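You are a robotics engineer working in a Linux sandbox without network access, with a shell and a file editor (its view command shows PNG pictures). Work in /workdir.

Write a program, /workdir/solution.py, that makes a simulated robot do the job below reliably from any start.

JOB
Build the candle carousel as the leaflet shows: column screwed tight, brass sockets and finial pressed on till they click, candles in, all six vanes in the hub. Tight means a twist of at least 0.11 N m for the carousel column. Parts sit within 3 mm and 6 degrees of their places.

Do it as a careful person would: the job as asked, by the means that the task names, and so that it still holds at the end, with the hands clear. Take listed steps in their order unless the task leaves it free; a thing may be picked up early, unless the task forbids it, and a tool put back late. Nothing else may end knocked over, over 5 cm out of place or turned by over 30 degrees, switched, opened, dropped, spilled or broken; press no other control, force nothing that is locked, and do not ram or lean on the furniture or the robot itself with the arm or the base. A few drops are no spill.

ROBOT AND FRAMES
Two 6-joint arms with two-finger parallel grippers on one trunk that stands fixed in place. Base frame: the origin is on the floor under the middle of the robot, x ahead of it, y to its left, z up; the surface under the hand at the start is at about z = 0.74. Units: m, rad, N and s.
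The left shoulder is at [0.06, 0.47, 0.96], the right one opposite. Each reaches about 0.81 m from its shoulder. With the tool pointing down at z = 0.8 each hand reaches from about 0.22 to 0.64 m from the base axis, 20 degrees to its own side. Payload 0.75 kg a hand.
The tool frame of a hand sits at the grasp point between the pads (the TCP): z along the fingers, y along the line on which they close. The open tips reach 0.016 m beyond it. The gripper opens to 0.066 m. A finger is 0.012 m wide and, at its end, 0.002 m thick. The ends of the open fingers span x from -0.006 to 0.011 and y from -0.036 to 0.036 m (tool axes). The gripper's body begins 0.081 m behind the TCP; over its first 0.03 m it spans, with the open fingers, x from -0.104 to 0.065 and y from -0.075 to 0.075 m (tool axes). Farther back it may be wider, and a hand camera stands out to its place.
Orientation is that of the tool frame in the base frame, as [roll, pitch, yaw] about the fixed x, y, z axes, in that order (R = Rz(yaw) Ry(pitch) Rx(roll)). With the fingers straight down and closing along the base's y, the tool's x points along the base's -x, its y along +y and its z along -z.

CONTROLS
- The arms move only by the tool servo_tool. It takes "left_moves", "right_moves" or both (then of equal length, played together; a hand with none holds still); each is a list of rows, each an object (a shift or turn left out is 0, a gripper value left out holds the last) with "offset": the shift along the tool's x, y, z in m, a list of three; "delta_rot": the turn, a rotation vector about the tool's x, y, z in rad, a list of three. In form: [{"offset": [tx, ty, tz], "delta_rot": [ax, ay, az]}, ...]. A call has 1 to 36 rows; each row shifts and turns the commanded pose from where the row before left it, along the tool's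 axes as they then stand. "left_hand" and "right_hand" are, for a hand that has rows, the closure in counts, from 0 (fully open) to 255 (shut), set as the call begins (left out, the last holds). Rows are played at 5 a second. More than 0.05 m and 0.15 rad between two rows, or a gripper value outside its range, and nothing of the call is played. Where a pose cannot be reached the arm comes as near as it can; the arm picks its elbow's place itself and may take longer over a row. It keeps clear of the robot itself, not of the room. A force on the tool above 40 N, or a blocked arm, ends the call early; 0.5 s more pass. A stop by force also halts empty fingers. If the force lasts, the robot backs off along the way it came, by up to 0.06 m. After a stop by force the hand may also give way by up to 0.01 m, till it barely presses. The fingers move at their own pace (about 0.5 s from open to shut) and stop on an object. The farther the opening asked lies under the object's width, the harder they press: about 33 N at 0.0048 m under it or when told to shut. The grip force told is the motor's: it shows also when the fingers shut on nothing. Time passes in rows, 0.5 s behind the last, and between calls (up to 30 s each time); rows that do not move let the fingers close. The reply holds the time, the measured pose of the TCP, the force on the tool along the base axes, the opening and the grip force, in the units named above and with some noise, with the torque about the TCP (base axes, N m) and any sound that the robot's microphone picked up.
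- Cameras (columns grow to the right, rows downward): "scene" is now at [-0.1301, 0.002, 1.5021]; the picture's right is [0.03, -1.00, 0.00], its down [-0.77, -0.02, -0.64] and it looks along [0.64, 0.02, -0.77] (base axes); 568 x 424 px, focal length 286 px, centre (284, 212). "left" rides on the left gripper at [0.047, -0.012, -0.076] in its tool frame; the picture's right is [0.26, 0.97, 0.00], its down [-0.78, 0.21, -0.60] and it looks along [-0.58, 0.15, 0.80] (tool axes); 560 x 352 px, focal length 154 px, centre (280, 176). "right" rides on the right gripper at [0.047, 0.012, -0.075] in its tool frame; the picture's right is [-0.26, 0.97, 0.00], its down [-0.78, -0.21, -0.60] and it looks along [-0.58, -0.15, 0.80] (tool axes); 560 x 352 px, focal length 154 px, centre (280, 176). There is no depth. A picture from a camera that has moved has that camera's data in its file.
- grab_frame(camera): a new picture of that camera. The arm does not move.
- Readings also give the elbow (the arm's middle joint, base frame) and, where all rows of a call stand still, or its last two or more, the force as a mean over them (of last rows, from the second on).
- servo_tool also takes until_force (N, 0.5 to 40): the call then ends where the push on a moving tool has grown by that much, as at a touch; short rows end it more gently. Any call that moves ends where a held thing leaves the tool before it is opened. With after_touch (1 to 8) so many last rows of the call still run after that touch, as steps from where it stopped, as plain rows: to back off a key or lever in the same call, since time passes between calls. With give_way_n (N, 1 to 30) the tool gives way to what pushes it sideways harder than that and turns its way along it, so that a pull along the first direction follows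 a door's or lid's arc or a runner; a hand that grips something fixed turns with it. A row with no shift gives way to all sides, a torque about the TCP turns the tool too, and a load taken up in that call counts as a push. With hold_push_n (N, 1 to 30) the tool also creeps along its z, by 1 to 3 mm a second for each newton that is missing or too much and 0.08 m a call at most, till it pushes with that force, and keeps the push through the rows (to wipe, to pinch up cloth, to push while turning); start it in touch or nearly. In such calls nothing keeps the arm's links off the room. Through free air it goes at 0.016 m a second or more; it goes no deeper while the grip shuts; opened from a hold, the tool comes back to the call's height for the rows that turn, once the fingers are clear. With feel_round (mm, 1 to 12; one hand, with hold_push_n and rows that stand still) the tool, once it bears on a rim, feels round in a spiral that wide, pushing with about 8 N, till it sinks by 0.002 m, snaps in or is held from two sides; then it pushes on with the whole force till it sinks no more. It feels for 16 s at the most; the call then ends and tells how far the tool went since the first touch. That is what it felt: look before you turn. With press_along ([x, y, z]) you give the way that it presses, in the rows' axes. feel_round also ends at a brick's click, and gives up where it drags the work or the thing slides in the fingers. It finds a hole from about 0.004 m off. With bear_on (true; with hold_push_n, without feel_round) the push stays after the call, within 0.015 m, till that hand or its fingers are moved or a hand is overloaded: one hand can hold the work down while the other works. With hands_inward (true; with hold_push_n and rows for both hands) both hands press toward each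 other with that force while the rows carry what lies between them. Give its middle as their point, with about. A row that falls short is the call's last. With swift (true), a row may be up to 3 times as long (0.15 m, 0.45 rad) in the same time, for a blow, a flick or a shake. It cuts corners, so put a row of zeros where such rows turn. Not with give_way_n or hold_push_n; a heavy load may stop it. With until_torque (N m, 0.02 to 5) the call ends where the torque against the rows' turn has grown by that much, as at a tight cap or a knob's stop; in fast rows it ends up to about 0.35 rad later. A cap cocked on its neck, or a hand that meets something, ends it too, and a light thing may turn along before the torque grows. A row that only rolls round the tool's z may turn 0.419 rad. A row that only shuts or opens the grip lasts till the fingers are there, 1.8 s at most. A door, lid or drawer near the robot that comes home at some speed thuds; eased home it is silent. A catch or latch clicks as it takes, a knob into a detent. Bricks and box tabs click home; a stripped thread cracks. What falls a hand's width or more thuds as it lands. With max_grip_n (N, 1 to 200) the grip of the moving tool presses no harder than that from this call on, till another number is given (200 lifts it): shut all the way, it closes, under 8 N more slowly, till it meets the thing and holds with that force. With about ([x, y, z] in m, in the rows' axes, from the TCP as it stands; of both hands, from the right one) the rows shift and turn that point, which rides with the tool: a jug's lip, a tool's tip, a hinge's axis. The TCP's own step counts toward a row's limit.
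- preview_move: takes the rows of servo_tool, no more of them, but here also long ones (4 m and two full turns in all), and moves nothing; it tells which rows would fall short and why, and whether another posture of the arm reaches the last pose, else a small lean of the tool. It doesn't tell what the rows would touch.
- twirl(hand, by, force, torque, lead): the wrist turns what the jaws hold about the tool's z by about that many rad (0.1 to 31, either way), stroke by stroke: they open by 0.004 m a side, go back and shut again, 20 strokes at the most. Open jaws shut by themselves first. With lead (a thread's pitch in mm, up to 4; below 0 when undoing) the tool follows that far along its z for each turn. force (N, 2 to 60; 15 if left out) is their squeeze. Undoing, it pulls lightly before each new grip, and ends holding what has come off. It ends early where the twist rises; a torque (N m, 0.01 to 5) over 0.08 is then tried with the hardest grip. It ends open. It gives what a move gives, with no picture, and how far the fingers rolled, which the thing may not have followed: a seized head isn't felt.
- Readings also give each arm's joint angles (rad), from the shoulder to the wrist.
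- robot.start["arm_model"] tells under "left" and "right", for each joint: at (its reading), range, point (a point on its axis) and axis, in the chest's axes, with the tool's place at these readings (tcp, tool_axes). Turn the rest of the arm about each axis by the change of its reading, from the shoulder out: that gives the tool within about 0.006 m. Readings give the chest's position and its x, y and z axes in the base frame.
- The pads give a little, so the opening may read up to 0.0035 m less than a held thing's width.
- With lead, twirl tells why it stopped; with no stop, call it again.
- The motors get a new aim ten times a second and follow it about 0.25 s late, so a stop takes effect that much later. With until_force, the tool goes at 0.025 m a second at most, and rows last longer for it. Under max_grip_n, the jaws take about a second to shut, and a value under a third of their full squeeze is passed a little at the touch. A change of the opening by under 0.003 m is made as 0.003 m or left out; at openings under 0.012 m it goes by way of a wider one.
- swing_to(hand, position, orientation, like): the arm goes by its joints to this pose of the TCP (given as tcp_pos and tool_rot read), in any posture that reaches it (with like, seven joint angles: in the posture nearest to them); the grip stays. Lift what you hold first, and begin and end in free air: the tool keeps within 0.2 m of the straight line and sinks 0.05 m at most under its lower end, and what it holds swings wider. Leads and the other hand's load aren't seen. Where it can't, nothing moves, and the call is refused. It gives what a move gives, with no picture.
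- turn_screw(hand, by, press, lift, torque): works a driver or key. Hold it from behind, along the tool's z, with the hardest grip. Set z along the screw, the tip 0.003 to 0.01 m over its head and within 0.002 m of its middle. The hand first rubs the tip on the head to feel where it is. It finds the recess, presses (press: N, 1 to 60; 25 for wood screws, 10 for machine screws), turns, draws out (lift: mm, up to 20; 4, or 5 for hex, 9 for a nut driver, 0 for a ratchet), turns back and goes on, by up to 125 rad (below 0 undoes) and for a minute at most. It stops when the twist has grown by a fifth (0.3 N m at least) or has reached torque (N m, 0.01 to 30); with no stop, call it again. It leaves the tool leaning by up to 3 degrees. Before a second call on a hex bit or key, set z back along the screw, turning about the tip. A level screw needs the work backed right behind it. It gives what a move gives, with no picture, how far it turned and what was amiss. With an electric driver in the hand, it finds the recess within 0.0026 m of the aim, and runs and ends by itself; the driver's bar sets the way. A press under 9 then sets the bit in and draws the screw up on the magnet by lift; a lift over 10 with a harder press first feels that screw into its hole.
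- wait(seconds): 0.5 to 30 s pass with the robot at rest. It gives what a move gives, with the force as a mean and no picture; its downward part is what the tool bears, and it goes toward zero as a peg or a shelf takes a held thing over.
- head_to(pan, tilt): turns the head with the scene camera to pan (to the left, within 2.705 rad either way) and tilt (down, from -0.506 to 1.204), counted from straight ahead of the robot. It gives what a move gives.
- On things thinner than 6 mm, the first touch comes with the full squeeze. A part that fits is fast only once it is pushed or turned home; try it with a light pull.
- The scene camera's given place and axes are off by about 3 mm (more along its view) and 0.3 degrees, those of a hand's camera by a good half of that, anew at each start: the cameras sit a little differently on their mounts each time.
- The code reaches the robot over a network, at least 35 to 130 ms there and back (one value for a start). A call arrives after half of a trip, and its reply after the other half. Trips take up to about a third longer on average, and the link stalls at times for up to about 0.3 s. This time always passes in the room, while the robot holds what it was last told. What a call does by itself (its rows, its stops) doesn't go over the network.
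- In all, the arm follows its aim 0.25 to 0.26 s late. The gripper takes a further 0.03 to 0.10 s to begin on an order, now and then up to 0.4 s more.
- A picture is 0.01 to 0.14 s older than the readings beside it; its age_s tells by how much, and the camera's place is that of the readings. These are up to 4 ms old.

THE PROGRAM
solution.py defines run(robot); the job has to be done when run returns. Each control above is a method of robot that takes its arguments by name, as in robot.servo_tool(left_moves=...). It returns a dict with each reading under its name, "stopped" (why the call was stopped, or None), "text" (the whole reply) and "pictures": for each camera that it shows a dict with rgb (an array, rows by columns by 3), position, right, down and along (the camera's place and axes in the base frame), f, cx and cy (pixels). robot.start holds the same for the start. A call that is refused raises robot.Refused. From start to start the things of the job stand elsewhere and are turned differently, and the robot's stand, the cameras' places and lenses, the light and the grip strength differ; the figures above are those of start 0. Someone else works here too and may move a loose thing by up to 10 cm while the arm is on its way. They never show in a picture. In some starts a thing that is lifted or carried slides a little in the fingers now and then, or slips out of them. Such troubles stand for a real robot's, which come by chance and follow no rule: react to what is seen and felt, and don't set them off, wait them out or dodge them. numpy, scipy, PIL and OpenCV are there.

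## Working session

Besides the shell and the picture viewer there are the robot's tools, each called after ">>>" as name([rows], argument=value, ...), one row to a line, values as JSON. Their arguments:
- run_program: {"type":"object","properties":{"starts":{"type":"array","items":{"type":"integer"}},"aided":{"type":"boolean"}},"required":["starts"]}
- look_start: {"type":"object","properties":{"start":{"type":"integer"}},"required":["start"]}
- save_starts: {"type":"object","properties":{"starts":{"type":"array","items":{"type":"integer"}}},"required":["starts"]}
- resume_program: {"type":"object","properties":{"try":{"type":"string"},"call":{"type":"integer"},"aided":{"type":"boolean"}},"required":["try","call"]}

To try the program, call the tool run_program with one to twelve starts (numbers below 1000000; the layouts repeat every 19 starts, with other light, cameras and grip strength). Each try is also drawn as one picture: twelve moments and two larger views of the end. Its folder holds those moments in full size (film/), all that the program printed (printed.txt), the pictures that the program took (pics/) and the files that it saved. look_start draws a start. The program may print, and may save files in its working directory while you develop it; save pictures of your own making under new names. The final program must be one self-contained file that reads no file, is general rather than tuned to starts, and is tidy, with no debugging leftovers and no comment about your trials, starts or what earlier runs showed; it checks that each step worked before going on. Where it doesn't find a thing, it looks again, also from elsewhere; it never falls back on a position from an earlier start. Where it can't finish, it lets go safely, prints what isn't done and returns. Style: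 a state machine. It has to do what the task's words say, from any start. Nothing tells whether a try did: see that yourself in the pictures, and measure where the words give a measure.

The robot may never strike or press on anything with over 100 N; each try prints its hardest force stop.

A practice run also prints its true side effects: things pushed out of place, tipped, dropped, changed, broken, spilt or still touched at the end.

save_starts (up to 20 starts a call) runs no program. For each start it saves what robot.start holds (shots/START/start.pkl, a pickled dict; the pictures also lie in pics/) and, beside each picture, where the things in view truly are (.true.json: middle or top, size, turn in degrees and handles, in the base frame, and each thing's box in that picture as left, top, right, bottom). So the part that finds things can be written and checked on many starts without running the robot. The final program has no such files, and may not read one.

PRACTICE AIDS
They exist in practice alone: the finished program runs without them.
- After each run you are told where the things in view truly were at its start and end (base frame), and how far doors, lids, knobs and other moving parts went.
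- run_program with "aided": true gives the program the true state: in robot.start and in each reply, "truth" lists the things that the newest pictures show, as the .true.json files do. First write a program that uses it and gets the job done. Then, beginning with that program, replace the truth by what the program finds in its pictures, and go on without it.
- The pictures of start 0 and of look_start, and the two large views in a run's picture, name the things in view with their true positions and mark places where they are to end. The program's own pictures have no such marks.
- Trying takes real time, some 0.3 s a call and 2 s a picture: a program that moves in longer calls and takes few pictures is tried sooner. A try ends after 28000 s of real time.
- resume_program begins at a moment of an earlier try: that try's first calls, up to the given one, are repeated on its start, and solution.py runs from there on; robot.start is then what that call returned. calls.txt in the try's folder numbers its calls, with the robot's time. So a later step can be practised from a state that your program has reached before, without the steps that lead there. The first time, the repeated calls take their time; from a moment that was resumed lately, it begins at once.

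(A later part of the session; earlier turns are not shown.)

View /workdir/v/a.png

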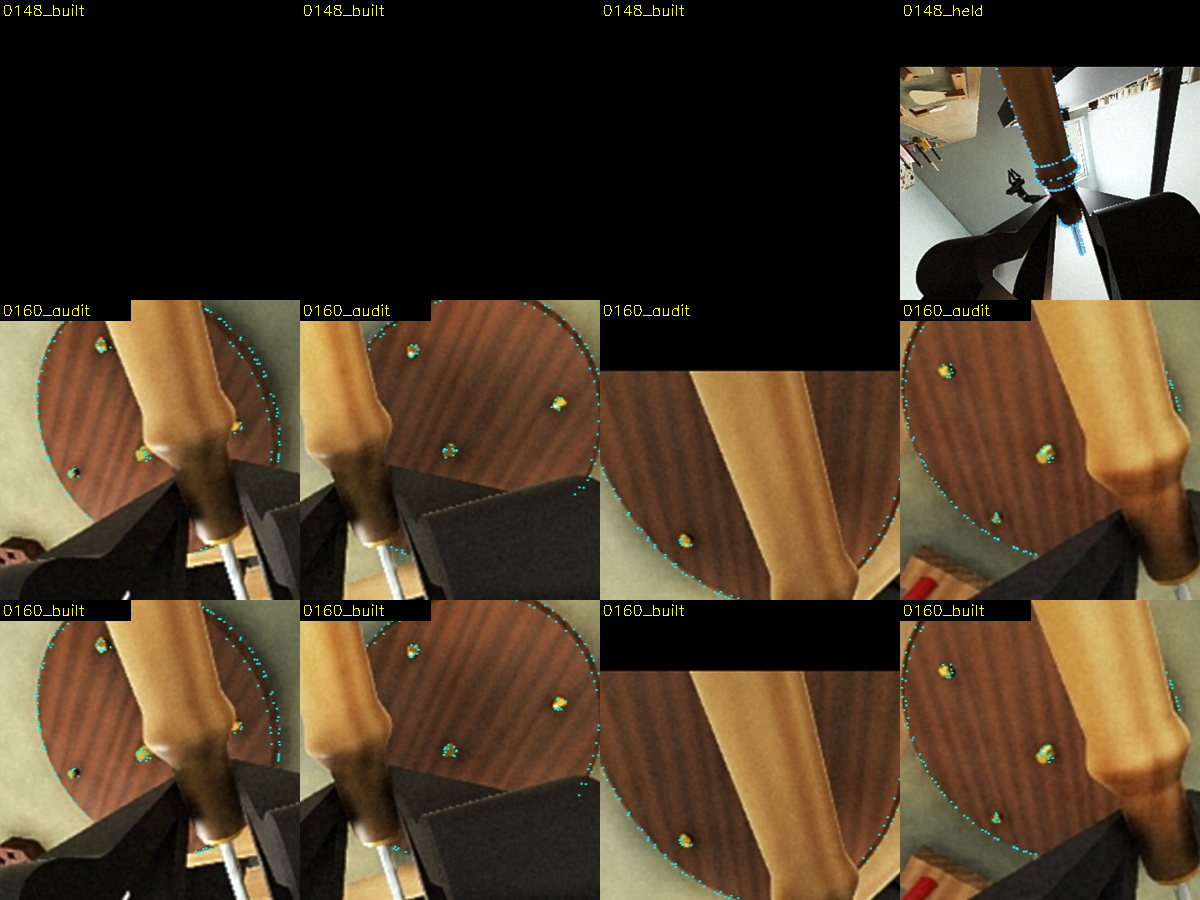

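```bash
cd /workdir/dev; wc -l m*.py hooks.py; cat m1_kin.py m2_cal.py
```

```text
   209 m1_kin.py
   179 m2_cal.py
   275 m3_shape.py
    44 m4_world.py
   110 m5_parts.py
   219 m6_arm.py
   133 m7_way.py
   298 m8_find.py
   223 m9_plan.py
   159 ma_bench.py
   500 mb_job.py
    12 mk6.py
     9 mkcal.py
    78 hooks.py
  2448 total
"""Builds the candle carousel: column, sockets, candles, hub, vanes, finial."""
import collections
import contextlib
import copy
import functools
import itertools

import cv2
import numpy as np
from scipy import ndimage
from scipy.spatial import ConvexHull, cKDTree
from scipy.spatial.transform import Rotation

# ---------------------------------------------------------------- geometry

EX, EY, EZ = np.eye(3)
HANDS = ('left', 'right')


def unit(v):
    v = np.asarray(v, float)
    return v / np.maximum(np.linalg.norm(v, axis=-1, keepdims=True), 1e-12)


def norm(v):
    return np.linalg.norm(v, axis=-1)


def wrap(angle, period=2 * np.pi):
    return (angle + period / 2) % period - period / 2


def turn(axis, angle):
    """Homogeneous turn about coordinate axis 0, 1 or 2; the angle may be an array."""
    angle = np.asarray(angle, float)
    T = np.zeros(angle.shape + (4, 4))
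    i, j = (axis + 1) % 3, (axis + 2) % 3
    T[..., axis, axis] = T[..., 3, 3] = 1
    T[..., i, i] = T[..., j, j] = np.cos(angle)
    T[..., j, i] = np.sin(angle)
    T[..., i, j] = -np.sin(angle)
    return T


def shift(x, y=None, z=None):
    p = np.asarray(x, float) if y is None else np.stack(np.broadcast_arrays(x, y, z), -1)
    T = np.zeros(p.shape[:-1] + (4, 4)) + np.eye(4)
    T[..., :3, 3] = p
    return T


def pose(position, rotvec=(0, 0, 0)):
    T = shift(position)
    T[..., :3, :3] = Rotation.from_rotvec(rotvec).as_matrix()
    return T


def rotvec(T):
    return Rotation.from_matrix(T[..., :3, :3]).as_rotvec()


def inv(T):
    out = np.zeros_like(T)
    out[..., :3, :3] = np.swapaxes(T[..., :3, :3], -1, -2)
    out[..., :3, 3] = -np.einsum('...ij,...j->...i', out[..., :3, :3], T[..., :3, 3])
    out[..., 3, 3] = 1
    return out


def apply(T, points):
    """Points (n, 3) or one point under one pose or a stack of poses."""
    points = np.asarray(points, float)
    if points.ndim == 1:
        return T[..., :3, :3] @ points + T[..., :3, 3]
    return points @ np.swapaxes(T[..., :3, :3], -1, -2) + T[..., None, :3, 3]


def turned(T, vector, centre=None):
    """T turned by a base-frame rotation vector about a point (its own origin by default)."""
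    centre = T[:3, 3] if centre is None else np.asarray(centre)
    return pose(centre, vector) @ shift(-centre) @ T


def arc(a, b):
    """The least rotation vector that takes direction a to direction b."""
    axis = np.cross(a, b)
    if norm(axis) < 1e-9 and np.dot(a, b) < 0:
        axis = np.cross(a, EX if abs(a[0]) < 0.9 else EY) * 1e-9
    return unit(axis) * np.arctan2(norm(axis), np.dot(a, b))


def angle_between(a, b):
    return np.arccos(np.clip(np.sum(unit(a) * unit(b), -1), -1, 1))


def blend(A, B, s):
    return pose(A[:3, 3] + s * (B[:3, 3] - A[:3, 3]), s * rotvec(B @ inv(A))) @ shift(-A[:3, 3]) @ A


def laid(down):
    """The turn about the origin that makes a direction (or each of several) point down."""
    return turn(1, np.arccos(np.clip(-down[..., 2], -1, 1))) @ turn(2, -np.arctan2(down[..., 1], down[..., 0]))


def levelled(T, height):
    return shift(T[0, 3], T[1, 3], height) @ turn(2, np.arctan2(T[1, 0], T[0, 0]))


def alike(T, reference, order):
    """T spun about its z axis toward a reference pose, by whole parts of a turn, or freely if order is 0."""
    M = inv(T) @ reference
    spin = np.arctan2(M[1, 0] - M[0, 1], M[0, 0] + M[1, 1])
    return T @ turn(2, spin - wrap(spin, 2 * np.pi / order) if order else spin)


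def hand_pose(position, azimuth=0.0, lean=0.0, roll=0.0):
    """Fingers down, leaning to point toward the azimuth, the camera trailing when roll is 0."""
    return shift(position) @ turn(2, azimuth) @ turn(1, np.pi - np.asarray(lean)) @ turn(2, roll)


# -------------------------------------------------------------- kinematics

class Chain:
    """One arm's links, with the errors of its readings (joint zeros, sag, camera seat)."""

    UPPER = np.array([0.05955, 0.0, 0.3])
    FORE, HAND = 0.3, 0.2
    LOW = np.array([-3.0, -1.75, 0.30, -2.98, -1.78, -2.98])
    HIGH = np.array([3.0, 1.20, 2.95, 2.98, 2.14, 2.98])
    SPREAD = np.array([.03, .03, .03, .08, .05, .05] + [.002] * 3 + [.004] * 3 + [.008] * 3)

    def __init__(self, hand, start):
        self.side = 1 if hand == 'right' else -1
        self.shoulder = np.array(start['chest position']) + start['arm_model'][hand]['point'][1]
        self.seat = inv(read_pose(start, hand)) @ camera_pose(start['pictures'][hand])
        self.error = np.zeros(len(self.SPREAD))

    def frames(self, q):
        """Elbow, wrist and tool frames for joint angles (..., 6)."""
        q = np.moveaxis(np.asarray(q, float), -1, 0)
        s = self.side
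        elbow = shift(self.shoulder) @ turn(2, s * q[0]) @ turn(1, q[1]) @ shift(self.UPPER)
        wrist = elbow @ turn(1, q[2] - np.pi / 2) @ shift(self.FORE, 0, 0) @ turn(0, s * q[3])
        tool = wrist @ turn(1, q[4]) @ turn(0, s * q[5]) @ turn(1, np.pi / 2) @ shift(0, 0, self.HAND)
        return elbow, wrist, tool

    def forward(self, q):
        return self.frames(q)[2]

    def inverse(self, T, flip=1):
        """Joint angles with the wrist bent the way that flip says; NaN out of reach."""
        d = T[..., :3, 3] - self.HAND * T[..., :3, 2] - self.shoulder
        azimuth, upper = np.arctan2(d[..., 1], d[..., 0]), norm(self.UPPER)
        crank = np.arctan2(self.UPPER[0], self.UPPER[2])
        c = (norm(d) ** 2 - upper ** 2 - self.FORE ** 2) / (2 * upper * self.FORE)
        bend = np.arccos(np.where(abs(c) <= 1, c, np.nan))
        lift = np.arctan2(norm(d[..., :2]), d[..., 2]) \
            - np.arctan2(self.FORE * np.sin(bend), upper + self.FORE * np.cos(bend))
        M = inv(turn(2, azimuth) @ turn(1, lift + bend - np.pi / 2)) @ T @ turn(1, -np.pi / 2)
        pitch = flip * np.arccos(np.clip(M[..., 0, 0], -1, 1))
        twist = np.arctan2(flip * M[..., 1, 0], -flip * M[..., 2, 0])
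        N = inv(turn(0, twist) @ turn(1, pitch)) @ M
        roll = np.arctan2(N[..., 2, 1], N[..., 1, 1])
        s = self.side
        return np.stack([s * azimuth, lift - crank, bend + crank, s * twist, pitch, s * roll], -1)

    def inverse_near(self, T, q):
        options = np.stack([self.inverse(T, 1), self.inverse(T, -1)])
        options[..., [3, 5]] = q[[3, 5]] + wrap(options[..., [3, 5]] - q[[3, 5]])
        return options[int(abs(options[1, 3] - q[3]) < abs(options[0, 3] - q[3]))]

    def offsets(self, q, error=None):
        """True joint angles less their readings."""
        e = self.error if error is None else error
        q = np.asarray(q, float)
        fore = np.sin(q[..., 1] + q[..., 2])
        hand = np.sin(q[..., 1] + q[..., 2]) * np.cos(q[..., 4]) \
            + np.cos(q[..., 1] + q[..., 2]) * np.sin(q[..., 4]) * np.cos(q[..., 3])
        out = np.zeros(q.shape) + e[:6]
        out[..., 1] += e[12] * (np.sin(q[..., 1] + 0.2) + fore - 1.5)
        out[..., 2] += e[13] * (fore + 0.4 * hand - 1.1)
        out[..., 4] += e[14] * hand
        return out

    def correction(self, q, error=None):
        """Takes a pose as it is read at joint readings q to the true one."""
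        return self.forward(q + self.offsets(q, error)) @ inv(self.forward(q))

    def true_camera(self, T, q, error=None):
        e = self.error if error is None else error
        return self.correction(q, e) @ T @ pose(e[6:9], e[9:12])

    def allowed(self, q_true, margin=0.0):
        q = q_true - self.offsets(np.nan_to_num(q_true))
        return np.all((q >= self.LOW + margin) & (q <= self.HIGH - margin), -1)


def read_pose(reply, hand):
    return pose(reply[hand + '_tcp_pos'], Rotation.from_euler('xyz', reply[hand + '_tool_rot']).as_rotvec())


def read_joints(reply, hand):
    return np.array(reply[hand + '_joint angles'])[[0, 1, 3, 4, 5, 6]]


def camera_pose(picture):
    axes = np.array([picture['right'], picture['down'], picture['along']]).T
    return pose(picture['position'], Rotation.from_matrix(axes).as_rotvec())


# ------------------------------------------------------------------- views

class View:
    """A picture with its camera's read pose, and the true pose once that is known."""

    def __init__(self, camera, picture, joints=None, opening=0.0):
        self.camera, self.joints, self.opening = camera, joints, opening
        self.rgb = np.ascontiguousarray(picture['rgb'])
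        self.f, self.centre = picture['f'], np.array([picture['cx'], picture['cy']]) - 0.5
        self.read = camera_pose(picture)
        self.T = self.read
        self.near = np.full(self.rgb.shape[:2], np.inf, np.float32)
        self.hiders, self.cache = [], {}

    @property
    def eye(self):
        return self.T[:3, 3]

    def project(self, points):
        """Pixels and depths of base-frame points (..., 3)."""
        p = (np.asarray(points) - self.eye) @ self.T[:3, :3]
        return p[..., :2] / np.maximum(p[..., 2:], 1e-3) * self.f + self.centre, p[..., 2]

    def rays(self, pixels):
        p = (np.asarray(pixels, float) - self.centre) / self.f
        return np.concatenate([p, np.ones(p.shape[:-1] + (1,))], -1) @ self.T[:3, :3].T

    def on_level(self, pixels, z):
        d = self.rays(pixels)
        return self.eye + d * ((z - self.eye[2]) / np.minimum(d[..., 2], -1e-6))[..., None]

    def sees(self, pixels, depth):
        h, w = self.near.shape
        u, v = np.rint(np.moveaxis(np.clip(pixels, -9, 9999), -1, 0)).astype(int)
        inside = (depth > 0.015) & (u >= 2) & (u < w - 2) & (v >= 2) & (v < h - 2)
        return inside & (depth < self.near[np.clip(v, 0, h - 1), np.clip(u, 0, w - 1)])


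def sample(image, pixels):
    """Bilinear values of a float32 image at pixels (..., 2)."""
    flat = np.clip(pixels, -9, 9999).reshape(-1, 2).astype(np.float32)
    count = len(flat)
    if not count:
        return np.zeros(pixels.shape[:-1] + image.shape[2:], np.float32)
    grid = np.pad(flat, ((0, -count % 256), (0, 0))).reshape(-1, 256, 2)
    out = cv2.remap(image, grid, None, cv2.INTER_LINEAR, borderMode=cv2.BORDER_REPLICATE)
    return out.reshape((-1,) + image.shape[2:])[:count].reshape(pixels.shape[:-1] + image.shape[2:])


# ------------------------------------------------------------- calibration

def features(view):
    grey = cv2.cvtColor(view.rgb, cv2.COLOR_RGB2GRAY)
    grey = cv2.resize(grey, None, fx=1.5, fy=1.5, interpolation=cv2.INTER_CUBIC)
    mask = cv2.erode(np.isinf(view.near).astype(np.uint8), np.ones((9, 9), np.uint8))
    mask = cv2.resize(mask, grey.shape[::-1], interpolation=cv2.INTER_NEAREST)
    keys, marks = cv2.SIFT_create(1200, contrastThreshold=0.012).detectAndCompute(grey, mask)
    if marks is None:
        return np.zeros((0, 2)), np.zeros((0, 128), np.float32)
    pixels = (np.array([k.pt for k in keys]) + 0.25) / 1.5 - 0.5
    return pixels, np.sqrt(marks / marks.sum(1, keepdims=True))


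def feature_tracks(views):
    """Spots seen in several views, as rows of (view, track, u, v)."""
    found = [features(v) for v in views]
    first = np.cumsum([0] + [len(f[0]) for f in found])
    root = np.arange(first[-1])

    def find(k):
        while root[k] != k:
            root[k] = k = root[root[k]]
        return k

    for i, j in itertools.combinations(range(len(views)), 2):
        (pi, mi), (pj, mj) = found[i], found[j]
        if min(len(pi), len(pj)) < 20 or views[i].T[:3, 2] @ views[j].T[:3, 2] < 0.5:
            continue
        score = mi @ mj.T
        best, two = score.argmax(1), np.partition(score, -2, axis=1)[:, -2:]
        a = np.flatnonzero((1 - two[:, 1] < 0.6 * (1 - two[:, 0])) & (score.argmax(0)[best] == np.arange(len(best))))
        b = best[a]
        if len(a) < 12:
            continue
        xi, xj = (pi[a] - views[i].centre) / views[i].f, (pj[b] - views[j].centre) / views[j].f
        _, good = cv2.findEssentialMat(xi, xj, np.eye(3), cv2.RANSAC, 0.999, 0.006)
        if good is not None and good.sum() >= 10:
            for k in np.flatnonzero(good):
                root[find(first[i] + a[k])] = find(first[j] + b[k])
    groups = {}
    for i, (pixels, _) in enumerate(found):
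        for k, pixel in enumerate(pixels):
            groups.setdefault(find(first[i] + k), []).append((i, *pixel))
    tracks = [g for g in groups.values() if len({row[0] for row in g}) >= max(3, 0.9 * len(g))]
    return np.array([(i, n, u, v) for n, g in enumerate(tracks) for i, u, v in g]).reshape(-1, 4)


class Rig:
    """Both arms and the head camera, calibrated against each other on what they see."""

    SPREAD = np.concatenate([Chain.SPREAD, Chain.SPREAD, [.003, .003, .005, .005, .005, .005]])

    def __init__(self, start):
        self.chain = {hand: Chain(hand, start) for hand in HANDS}
        self.head_error = np.zeros(6)
        self.information = np.diag(self.SPREAD ** -2)

    def true_camera(self, view, errors=None):
        errors = self.errors() if errors is None else errors
        n = len(Chain.SPREAD)
        if view.camera == 'scene':
            return view.read @ pose(errors[-6:-3], errors[-3:])
        k = HANDS.index(view.camera)
        return self.chain[view.camera].true_camera(view.read, view.joints, errors[k * n:k * n + n])

    def errors(self):
        return np.concatenate([self.chain[hand].error for hand in HANDS] + [self.head_error])

    def adopt(self, errors, views):
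        n = len(Chain.SPREAD)
        self.chain['left'].error, self.chain['right'].error, self.head_error = np.split(errors, [n, 2 * n])
        for view in views:
            view.T = self.true_camera(view)

    def rates(self, views):
        """How each view's eye shifts and turns with each of the errors."""
        errors = self.errors()
        T = np.array([self.true_camera(view) for view in views])
        moved = np.array([[self.true_camera(view, errors + 1e-5 * e) for e in np.eye(len(errors))] for view in views])
        shifts = moved[..., :3, 3] - T[:, None, :3, 3]
        return shifts / 1e-5, rotvec((moved @ inv(T)[:, None]).reshape(-1, 4, 4)).reshape(shifts.shape) / 1e-5

    def calibrate(self, views):
        """Bundle adjustment of the reading errors on spots that several views share."""
        rows = feature_tracks(views)
        cam, spot, pixel = rows[:, 0].astype(int), rows[:, 1].astype(int), rows[:, 2:]
        f = np.array([v.f for v in views])[cam, None]
        slope = (pixel - np.array([v.centre for v in views])[cam]) / f
        spread, errors, count = self.SPREAD, self.errors(), spot.max() + 1
        weight = np.ones(len(cam))

        def per_spot(values):
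            out = np.zeros((count,) + values.shape[1:])
            np.add.at(out, spot, values)
            return out

        for step in range(24):
            T = np.array([view.T for view in views])
            if step % 4 == 0:
                d_eye, d_turn = self.rates(views)
            R, eye = T[cam, :3, :3], T[cam, :3, 3]
            if step < 12:
                ray = unit(np.einsum('nij,nj->ni', R, np.c_[slope, np.ones(len(cam))]))
                across = (np.eye(3) - ray[:, :, None] * ray[:, None, :]) * weight[:, None, None]
                normal = per_spot(across) + 1e-9 * np.eye(3)
                X = np.linalg.solve(normal, per_spot(across @ eye[..., None]))[..., 0]
                wide = np.linalg.eigvalsh(normal)[:, 0] > 0.004 * per_spot(weight)
            arm = X[spot] - eye
            local = np.einsum('nji,nj->ni', R, arm)
            depth = np.maximum(local[:, 2:], 0.02)
            miss = (local[:, :2] / depth - slope) * f
            scale = max(0.45, 12 * 0.75 ** step)
            weight = (wide[spot] & (local[:, 2] > 0.05)) / (1 + (norm(miss) / scale) ** 2) ** (1 if step < 14 else 1.5) + 1e-9
            J = np.concatenate([np.eye(2) + np.zeros((len(cam), 1, 1)), -(local[:, :2] / depth)[..., None]], 2)
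            JX = (J * (f / depth)[..., None]) @ np.swapaxes(R, 1, 2)
            JE = np.cross(JX, arm[:, None]) @ np.swapaxes(d_turn[cam], 1, 2) - JX @ np.swapaxes(d_eye[cam], 1, 2)
            w = (weight / (2 * scale) ** 2)[:, None, None]
            XT = np.swapaxes(JX, 1, 2) * w
            V = np.linalg.inv(per_spot(XT @ JX) + 10 * np.eye(3))
            W, g = per_spot(XT @ JE), per_spot(XT @ miss[..., None])
            flat, flat_w = JE.reshape(-1, len(errors)), (JE * w).reshape(-1, len(errors))
            H = flat_w.T @ flat - W.reshape(-1, len(errors)).T @ (V @ W).reshape(-1, len(errors)) + np.diag(spread ** -2)
            b = flat_w.T @ miss.ravel() - W.reshape(-1, len(errors)).T @ (V @ g).ravel() + errors / spread ** 2
            change = -np.linalg.solve(H, b)
            errors = errors + change
            X = X - (V @ (g + W @ change[:, None]))[..., 0]
            self.adopt(errors, views)
        self.information = H
```

```bash
cd /workdir/dev; cat m3_shape.py m4_world.py
```

```text
# ------------------------------------------------------------------ shapes

def ring(radius, z, count=32, centre=(0.0, 0.0), phase=0.0):
    a = phase + 2 * np.pi * np.arange(count) / count
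    return np.c_[centre[0] + radius * np.cos(a), centre[1] + radius * np.sin(a), np.full(count, float(z))]


def lathe(*profile, **options):
    """Corners of a convex turned piece, from (radius, z) pairs."""
    return np.vstack([ring(r, z, **options) for r, z in profile])


def box(xs, ys, zs):
    return np.array(list(itertools.product(xs, ys, zs)), float)


def planes_of(corners):
    equations = ConvexHull(corners).equations
    return equations[np.unique(equations.round(5) + 0.0, axis=0, return_index=True)[1]]


def ray_spans(planes, eye, rays):
    """Where the rays eye + t * ray enter and leave a convex piece."""
    room = -(planes[:, :3] @ eye + planes[:, 3])
    rate = rays @ planes[:, :3].T
    t = room / np.where(abs(rate) < 1e-12, 1e-12, rate)
    return np.where(rate < -1e-12, t, -np.inf).max(-1), np.where(rate >= -1e-12, t, np.inf).min(-1)


class Field:
    """Signed distance to a set of convex pieces (m), tabulated out to a reach."""

    def __init__(self, pieces, step, reach):
        corners = np.vstack(pieces)
        self.low, self.step = corners.min(0) - reach, step
        solid = np.zeros(np.ceil((np.ptp(corners, axis=0) + 2 * reach) / step).astype(int) + 1, bool)
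        for piece in pieces:
            block = tuple(slice(int(a), int(b) + 2) for a, b in zip(*(np.array([piece.min(0), piece.max(0)]) - self.low) / step))
            cells = np.moveaxis(np.mgrid[block], 0, -1) * step + self.low
            inside = np.ones(cells.shape[:-1], bool)
            for plane in planes_of(piece):
                inside &= cells @ plane[:3] + plane[3] < 0.45 * step
            solid[block] |= inside
        table = ndimage.distance_transform_edt(~solid) - np.maximum(ndimage.distance_transform_edt(solid) - 1, 0)
        self.table = np.minimum(table * step, reach).astype(np.float32)

    def __call__(self, points):
        index = [np.clip(((points[..., k] - self.low[k]) / self.step + 0.5).astype(np.int32), 0, n - 1)
                 for k, n in enumerate(self.table.shape)]
        return self.table[tuple(index)]


def skin(pieces, spacing):
    """Points spread over the surfaces of convex pieces."""
    points = []
    for piece in pieces:
        for a, b, c in piece[ConvexHull(piece).simplices]:
            n = int(max(norm(b - a), norm(c - a), norm(c - b)) / spacing * 1.5) + 1
            i, j = np.nonzero(np.add.outer(np.arange(n + 1), np.arange(n + 1)) <= n)
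            points.append(a + np.outer(i / n, b - a) + np.outer(j / n, c - a))
    points = np.vstack(list(pieces) + points)
    return points[np.unique(np.rint(points / spacing), axis=0, return_index=True)[1]]


class Shape:
    """Convex pieces (material, corners in mm) and the rims of holes, sampled along their edges.
    It looks the same at `order` turns about its z axis; at every turn if that is 0."""

    def __init__(self, pieces, rims=(), spacing=1.5, order=0):
        self.order = order
        self.pieces = [np.asarray(corners) / 1000 for _, corners in pieces]
        self.materials = [material for material, _ in pieces]
        self.planes = [planes_of(p) for p in self.pieces]
        self.corners = np.vstack(self.pieces)
        self.middle = (self.corners.min(0) + self.corners.max(0)) / 2
        self.radius = norm(self.corners - self.middle).max()
        edges = []
        for k, piece in enumerate(self.pieces):
            hull = ConvexHull(piece)
            for i, j in zip(*np.nonzero(hull.neighbors > np.arange(len(hull.neighbors))[:, None])):
                n1, n2 = hull.equations[i, :3], hull.equations[hull.neighbors[i, j], :3]
                if n1 @ n2 < 0.99995:
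                    edges.append((*piece[np.delete(hull.simplices[i], j)], n1, n2, k))
        for loop, normal in rims:
            loop = np.asarray(loop) / 1000
            edges += [(a, b, normal, normal, -1) for a, b in zip(loop, np.roll(loop, -1, 0))]
        rows, due = [], 0.5
        for a, b, n1, n2, k in edges:
            due += norm(b - a) * 1000 / spacing
            count, due = int(due), due % 1
            rows += [(*(a + (b - a) * (i + 0.5) / count), *unit(b - a), *n1, *n2, k) for i in range(count)]
        rows = np.array(rows)
        self.points, self.tangents, self.n1, self.n2 = np.split(rows[:, :12], 4, axis=1)
        self.owner = rows[:, 12].astype(int)
        self.crease = (np.sum(self.n1 * self.n2, 1) < 0.8) | (self.owner < 0)
        self.margin = 0.002 * spacing
        self.skin = skin(self.pieces, self.margin)

    def probes(self):
        """Points just inside and just outside the edges, their materials and their signed weights."""
        out, names = unit(self.n1 + self.n2), np.array(self.materials)[self.owner]
        outside = self.points + 1.3 * self.margin * out
        fit = (self.owner >= 0) & names.astype(bool) & (self.depth_outside(outside) > 0.6 * self.margin)
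        groups = [np.flatnonzero(fit & (names == name)) for name in sorted(set(names[fit]))]
        shares, count = np.sqrt([len(group) for group in groups]), 70 if self.radius < 0.1 else 300
        keep = np.concatenate([np.random.default_rng(0).choice(group, int(count * share / shares.sum()))
                               for group, share in zip(groups, shares)])
        return (np.vstack([(self.points - 0.7 * self.margin * out)[keep], outside[keep]]), np.tile(names[keep], 2),
                np.repeat([1, -1], len(keep)) / len(keep))

    def rests(self):
        """The directions (shape's frame) that can point down while it lies still on a level top."""
        planes, centre = planes_of(self.corners), np.argwhere(self.field.table <= 0).mean(0) * self.field.step + self.field.low
        feet = centre - planes[:, :3] * (planes @ np.r_[centre, 1])[:, None]
        return planes[(feet @ planes[:, :3].T + planes[:, 3]).max(1) < 1e-6, :3]

    def field(self):
        return Field(self.pieces, max(0.001, self.radius / 50), 0.03)

    def outline(self, eye):
        """Edge samples seen from the eye (shape's frame): indices, outward ways, outer or not."""
        sight = eye - self.points
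        front1, front2 = np.sum(self.n1 * sight, 1) > 0, np.sum(self.n2 * sight, 1) > 0
        index = np.flatnonzero((front1 != front2) | (self.crease & front1))
        outer = (front1 != front2)[index]
        out = unit(np.cross(self.tangents[index], sight[index]))
        out *= np.where(np.sum(out * (self.n1 + self.n2)[index], 1) < 0, -1, 1)[:, None]
        rays = self.points[index] + 1e-4 * out - eye
        slack = 4e-4 / norm(rays)
        seen = np.ones(len(index), bool)
        for k, planes in enumerate(self.planes):
            enter, leave = ray_spans(planes, eye, rays)
            hit = (enter < leave) & (leave > 0) & (self.owner[index] != k)
            seen &= ~(hit & (enter < 1 - slack))
            outer &= ~hit
        return index[seen], out[seen], outer[seen]

    def hides(self, T, eye, points):
        """Which base-frame points this shape at T hides from the eye."""
        back = inv(T)
        eye = apply(back, eye)
        rays = apply(back, points) - eye
        along = np.clip((rays @ (self.middle - eye)) / np.sum(rays * rays, -1), 0, 1)
        near = np.flatnonzero(norm(eye + rays * along[:, None] - self.middle) < self.radius)
        hidden = np.zeros(len(rays), bool)
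        for planes in self.planes if len(near) else ():
            enter, leave = ray_spans(planes, eye, rays[near])
            hidden[near] |= (enter < leave) & (leave > 0) & (enter < 1 - 6e-4 / norm(rays[near]))
        return hidden

    def depth_outside(self, points):
        """About how far points (shape's frame) lie outside it; below zero inside."""
        return np.min([(points @ p[:, :3].T + p[:, 3]).max(-1) for p in self.planes], 0)


# ------------------------------------------------------------ edge fitting

COLOUR_AXES = np.array([[0.3, 0.4, 0.3], [1.3, -1.3, 0.0], [0.6, 0.6, -1.2]], np.float32)


def smoothed(view, blur):
    if blur not in view.cache:
        view.cache[blur] = cv2.GaussianBlur(view.rgb.astype(np.float32) @ COLOUR_AXES.T, (0, 0), blur)
    return view.cache[blur]


def seen_edges(shape, T, view, others=(), most=160):
    """The shape's visible edge samples: places, pixels, pixel normals, weights and outer flags."""
    index, out, outer = shape.outline(apply(inv(T), view.eye))
    keep = np.unique(np.linspace(0, len(index) - 1, min(most, len(index))).astype(int))
    index, out, outer = index[keep], out[keep], outer[keep]
    X = apply(T, shape.points[index])
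    pixel, depth = view.project(X)
    along = view.project(X + 1e-4 * shape.tangents[index] @ T[:3, :3].T)[0] - pixel
    normal = unit(along[:, ::-1] * [1, -1])
    outward = view.project(X + 1e-4 * out @ T[:3, :3].T)[0] - pixel
    normal *= np.where(np.sum(normal * outward, 1) < 0, -1, 1)[:, None]
    good = view.sees(pixel, depth)
    for other, where in [*others, *view.hiders]:
        good &= ~other.hides(where, view.eye, X)
    weight = np.minimum(1, norm(along) * depth / (1e-4 * view.f)) * np.where(outer | (shape.owner[index] < 0), 1, 0.4)
    return X[good], pixel[good], normal[good], weight[good], outer[good]


def edge_strength(before, after):
    """Colour step between two samples, for the brightness there."""
    return norm(after - before) / (25 + 0.25 * (before[..., 0] + after[..., 0]))


def nearest_edges(view, pixel, normal, reach):
    """For each sample, the offset along its normal to the likeliest edge, and that edge's worth."""
    steps = np.arange(-np.ceil(2 * reach) - 3, np.ceil(2 * reach) + 3.5) / 2
    side = normal[:, None, ::-1] * [0.7, -0.7]
    line = pixel[:, None] + steps[:, None] * normal[:, None]
    image = smoothed(view, 0.6)
    profile = (sample(image, line + side) + sample(image, line - side)) / 2
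    slope = norm(profile[:, 3:] - profile[:, :-3])
    strength = edge_strength(profile[:, :-3], profile[:, 3:])[:, 1:-1]
    left, middle, right = slope[:, :-2], slope[:, 1:-1], slope[:, 2:]
    offset = steps[2:-3] + 0.25 + 0.25 * (left - right) / np.minimum(left - 2 * middle + right, -1e-6)
    worth = np.where((middle >= left) & (middle > right), strength ** 2 / (strength ** 2 + 0.22 ** 2), 0)
    best = np.arange(len(pixel)), (worth * np.exp(-(offset / reach) ** 2)).argmax(1)
    return np.clip(offset[best], -reach, reach), worth[best]


class Fit:
    """A pose with how well the pictures bear it out (0 to 1) and how much of it was seen."""

    def __init__(self, T, score, seen, information):
        self.T, self.score, self.seen, self.information = T, score, seen, information


def edge_terms(parts, centre, view, others, width):
    """Normal equations for shifting and turning (shape, pose) parts about a centre onto a view's
    edges, and how much of their outline matches out of how much."""
    H, b, match = np.zeros((6, 6)), np.zeros(6), np.zeros(2)
    for k, (shape, T) in enumerate(parts):
        X, pixel, normal, weight, _ = seen_edges(shape, T, view, list(others) + parts[:k] + parts[k + 1:])
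        if len(X) < 4:
            continue
        offset, worth = nearest_edges(view, pixel, normal, width)
        depth = (X - view.eye) @ view.T[:3, 2]
        slope = (pixel - view.centre) / view.f
        push = (np.c_[normal, -np.sum(normal * slope, 1)] * (view.f / depth)[:, None]) @ view.T[:3, :3].T
        J = np.c_[push, np.cross(X - centre, push)]
        weight = weight * min(1.0, np.ptp(pixel, axis=0).sum() * 2.0 / len(X))
        w = weight * worth / (1 + (offset / (0.45 * width)) ** 2) / (0.8 * width) ** 2
        H += (J.T * w) @ J
        b += J.T @ (w * offset)
        match += np.sum(weight * worth * np.exp(-(offset / 0.9) ** 2)), weight.sum()
    return H, b, match


def refine(shape, T, views, others=(), riders=(), reach=(4, 3, 2, 1.5, 1.2), spread=(0.01, 0.2)):
    """Pull a shape, with its riders (shape, place), onto the pictures' edges. It moves about its
    middle; `spread` (m and rad, one figure each or one for each base axis) holds it to the first guess."""
    first, stiffness = T, np.diag(np.repeat(spread, 6 // len(spread)) ** -2.0)
    for step, width in enumerate(tuple(reach) + (reach[-1],)):
        centre, parts = apply(T, shape.middle), [(shape, T)] + [(rider, T @ place) for rider, place in riders]
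        H, b, (hit, total) = map(sum, zip(*(edge_terms(parts, centre, view, others, width) for view in views)))
        if step == len(reach):
            return Fit(T, hit / (total + 1e-6), total, H)
        away = np.r_[centre - apply(first, shape.middle), rotvec(T @ inv(first))]
        move = np.linalg.solve(H + stiffness, b - stiffness @ away)
        T = shift(move[:3]) @ turned(T, move[3:], centre)


def polish(rig, views, bodies):
    """Calibrate further on the edges of level bodies: things that lie at a known height."""
    first, prior = rig.errors(), 0.15 * rig.information + np.diag(rig.SPREAD ** -2)
    stiffness = np.diag(np.array([0.05, 0.05, 0.0003, 0.0003, 0.0003, 0.2]) ** -2)
    heights = [body[0].T[2, 3] for body in bodies]
    for width in (10, 8, 6, 5, 4, 3, 2.5, 2, 1.5, 1.5, 1.2, 1.2):
        shifts, turns = rig.rates(views)
        H, b, terms = prior.copy(), prior @ (first - rig.errors()), []
        for body, height in zip(bodies, heights):
            T = body[0].T
            own, mixed = stiffness.copy(), np.zeros((6, len(first)))
            pull = stiffness @ np.r_[0, 0, height - T[2, 3], arc(T[:3, 2], EZ)]
            for view, d_eye, d_turn in zip(views, shifts, turns):
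                Hv, bv, _ = edge_terms([(thing.shape, thing.T) for thing in body], T[:3, 3], view, (), width)
                D = -np.c_[d_eye + np.cross(d_turn, T[:3, 3] - view.eye), d_turn].T
                own, mixed, pull = own + Hv, mixed + Hv @ D, pull + bv
                H, b = H + D.T @ Hv @ D, b + D.T @ bv
            terms.append(np.linalg.solve(own, np.c_[pull, mixed]))
            H, b = H - mixed.T @ terms[-1][:, 1:], b - mixed.T @ terms[-1][:, 0]
        change = np.linalg.solve(H, b)
        rig.adopt(rig.errors() + change, views)
        for body, term in zip(bodies, terms):
            move = term[:, 0] - term[:, 1:] @ change
            body[0].place = shift(move[:3]) @ turned(body[0].T, move[3:])

# --------------------------------------------------------------- clearance

def slabs(*layers):
    return np.vstack([box(xs, ys, (z,)) for z, xs, ys in layers])


class Gripper:
    """The right hand's bulk in its tool frame; a finger is given from its tip's inner face outward."""

    TIP = np.array([0.003, 0.0, 0.016])
    WIDEST = 0.066
    FINGER = slabs((16, (-2.5, 8.5), (0, 1.8)), (-50, (-25, 26), (7, 10)), (-33, (-16, 17), (28,)),
                   (-44, (-21, 17), (35,)), (-58, (-27, 17), (35,)), (-78, (-27, 20), (9, 31))) / 1000
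    BODY = [p / 1000 for p in (
        box((-26, 24), (-77, 77), (-102, -77)),
        slabs((-70, (40, 58), (-6, 28)), (-82, (20, 66), (-6, 28)), (-100, (20, 62), (-6, 28))),
        slabs((-94, (-102, -92), (-25, 25)), (-120, (-113, -40), (-25, 25)), (-140, (-80, -40), (-25, 25))),
        box((-42, 20), (-27, 27), (-135, -86)), lathe((43, -135), (43, -225), count=12))]
    FOREARM = 0.04

    def __init__(self):
        self.finger, self.body = Field([self.FINGER], 0.001, 0.04), Field(self.BODY, 0.003, 0.04)
        self.finger_planes = planes_of(self.FINGER)
        self.bulk = np.vstack(self.BODY + [self.BODY[1] * [1, -1, 1]])

    def fingers(self, opening):
        return [(self.FINGER + [0, opening / 2, 0]) * [1, side, 1] for side in (-1, 1)]

    def finger_gap(self, local, opening):
        return self.finger(np.stack([local[..., 0], abs(local[..., 1]) - opening / 2, local[..., 2]], -1))

    def finger_depths(self, view, seat):
        """For each pixel of a hand camera, the depth at which a finger hides what lies beyond."""
        height, width = view.rgb.shape[:2]
        pixels = np.stack(np.meshgrid(np.arange(0.5, width, 2), np.arange(0.5, height, 2)), -1)
        rays = np.dstack([(pixels - view.centre) / view.f, np.ones(pixels.shape[:2])]) @ seat[:3, :3].T
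        depth = np.full(pixels.shape[:2], np.inf, np.float32)
        for side in (-1, 1):
            mirror = np.array([1, side, 1])
            enter, leave = ray_spans(self.finger_planes, seat[:3, 3] * mirror - [0, view.opening / 2, 0], rays * mirror)
            depth = np.where((enter < leave) & (leave > 0), np.minimum(depth, enter), depth)
        depth[-12:] = 0
        return cv2.resize(ndimage.minimum_filter(depth, 3).astype(np.float32), (width, height), interpolation=cv2.INTER_NEAREST)
```

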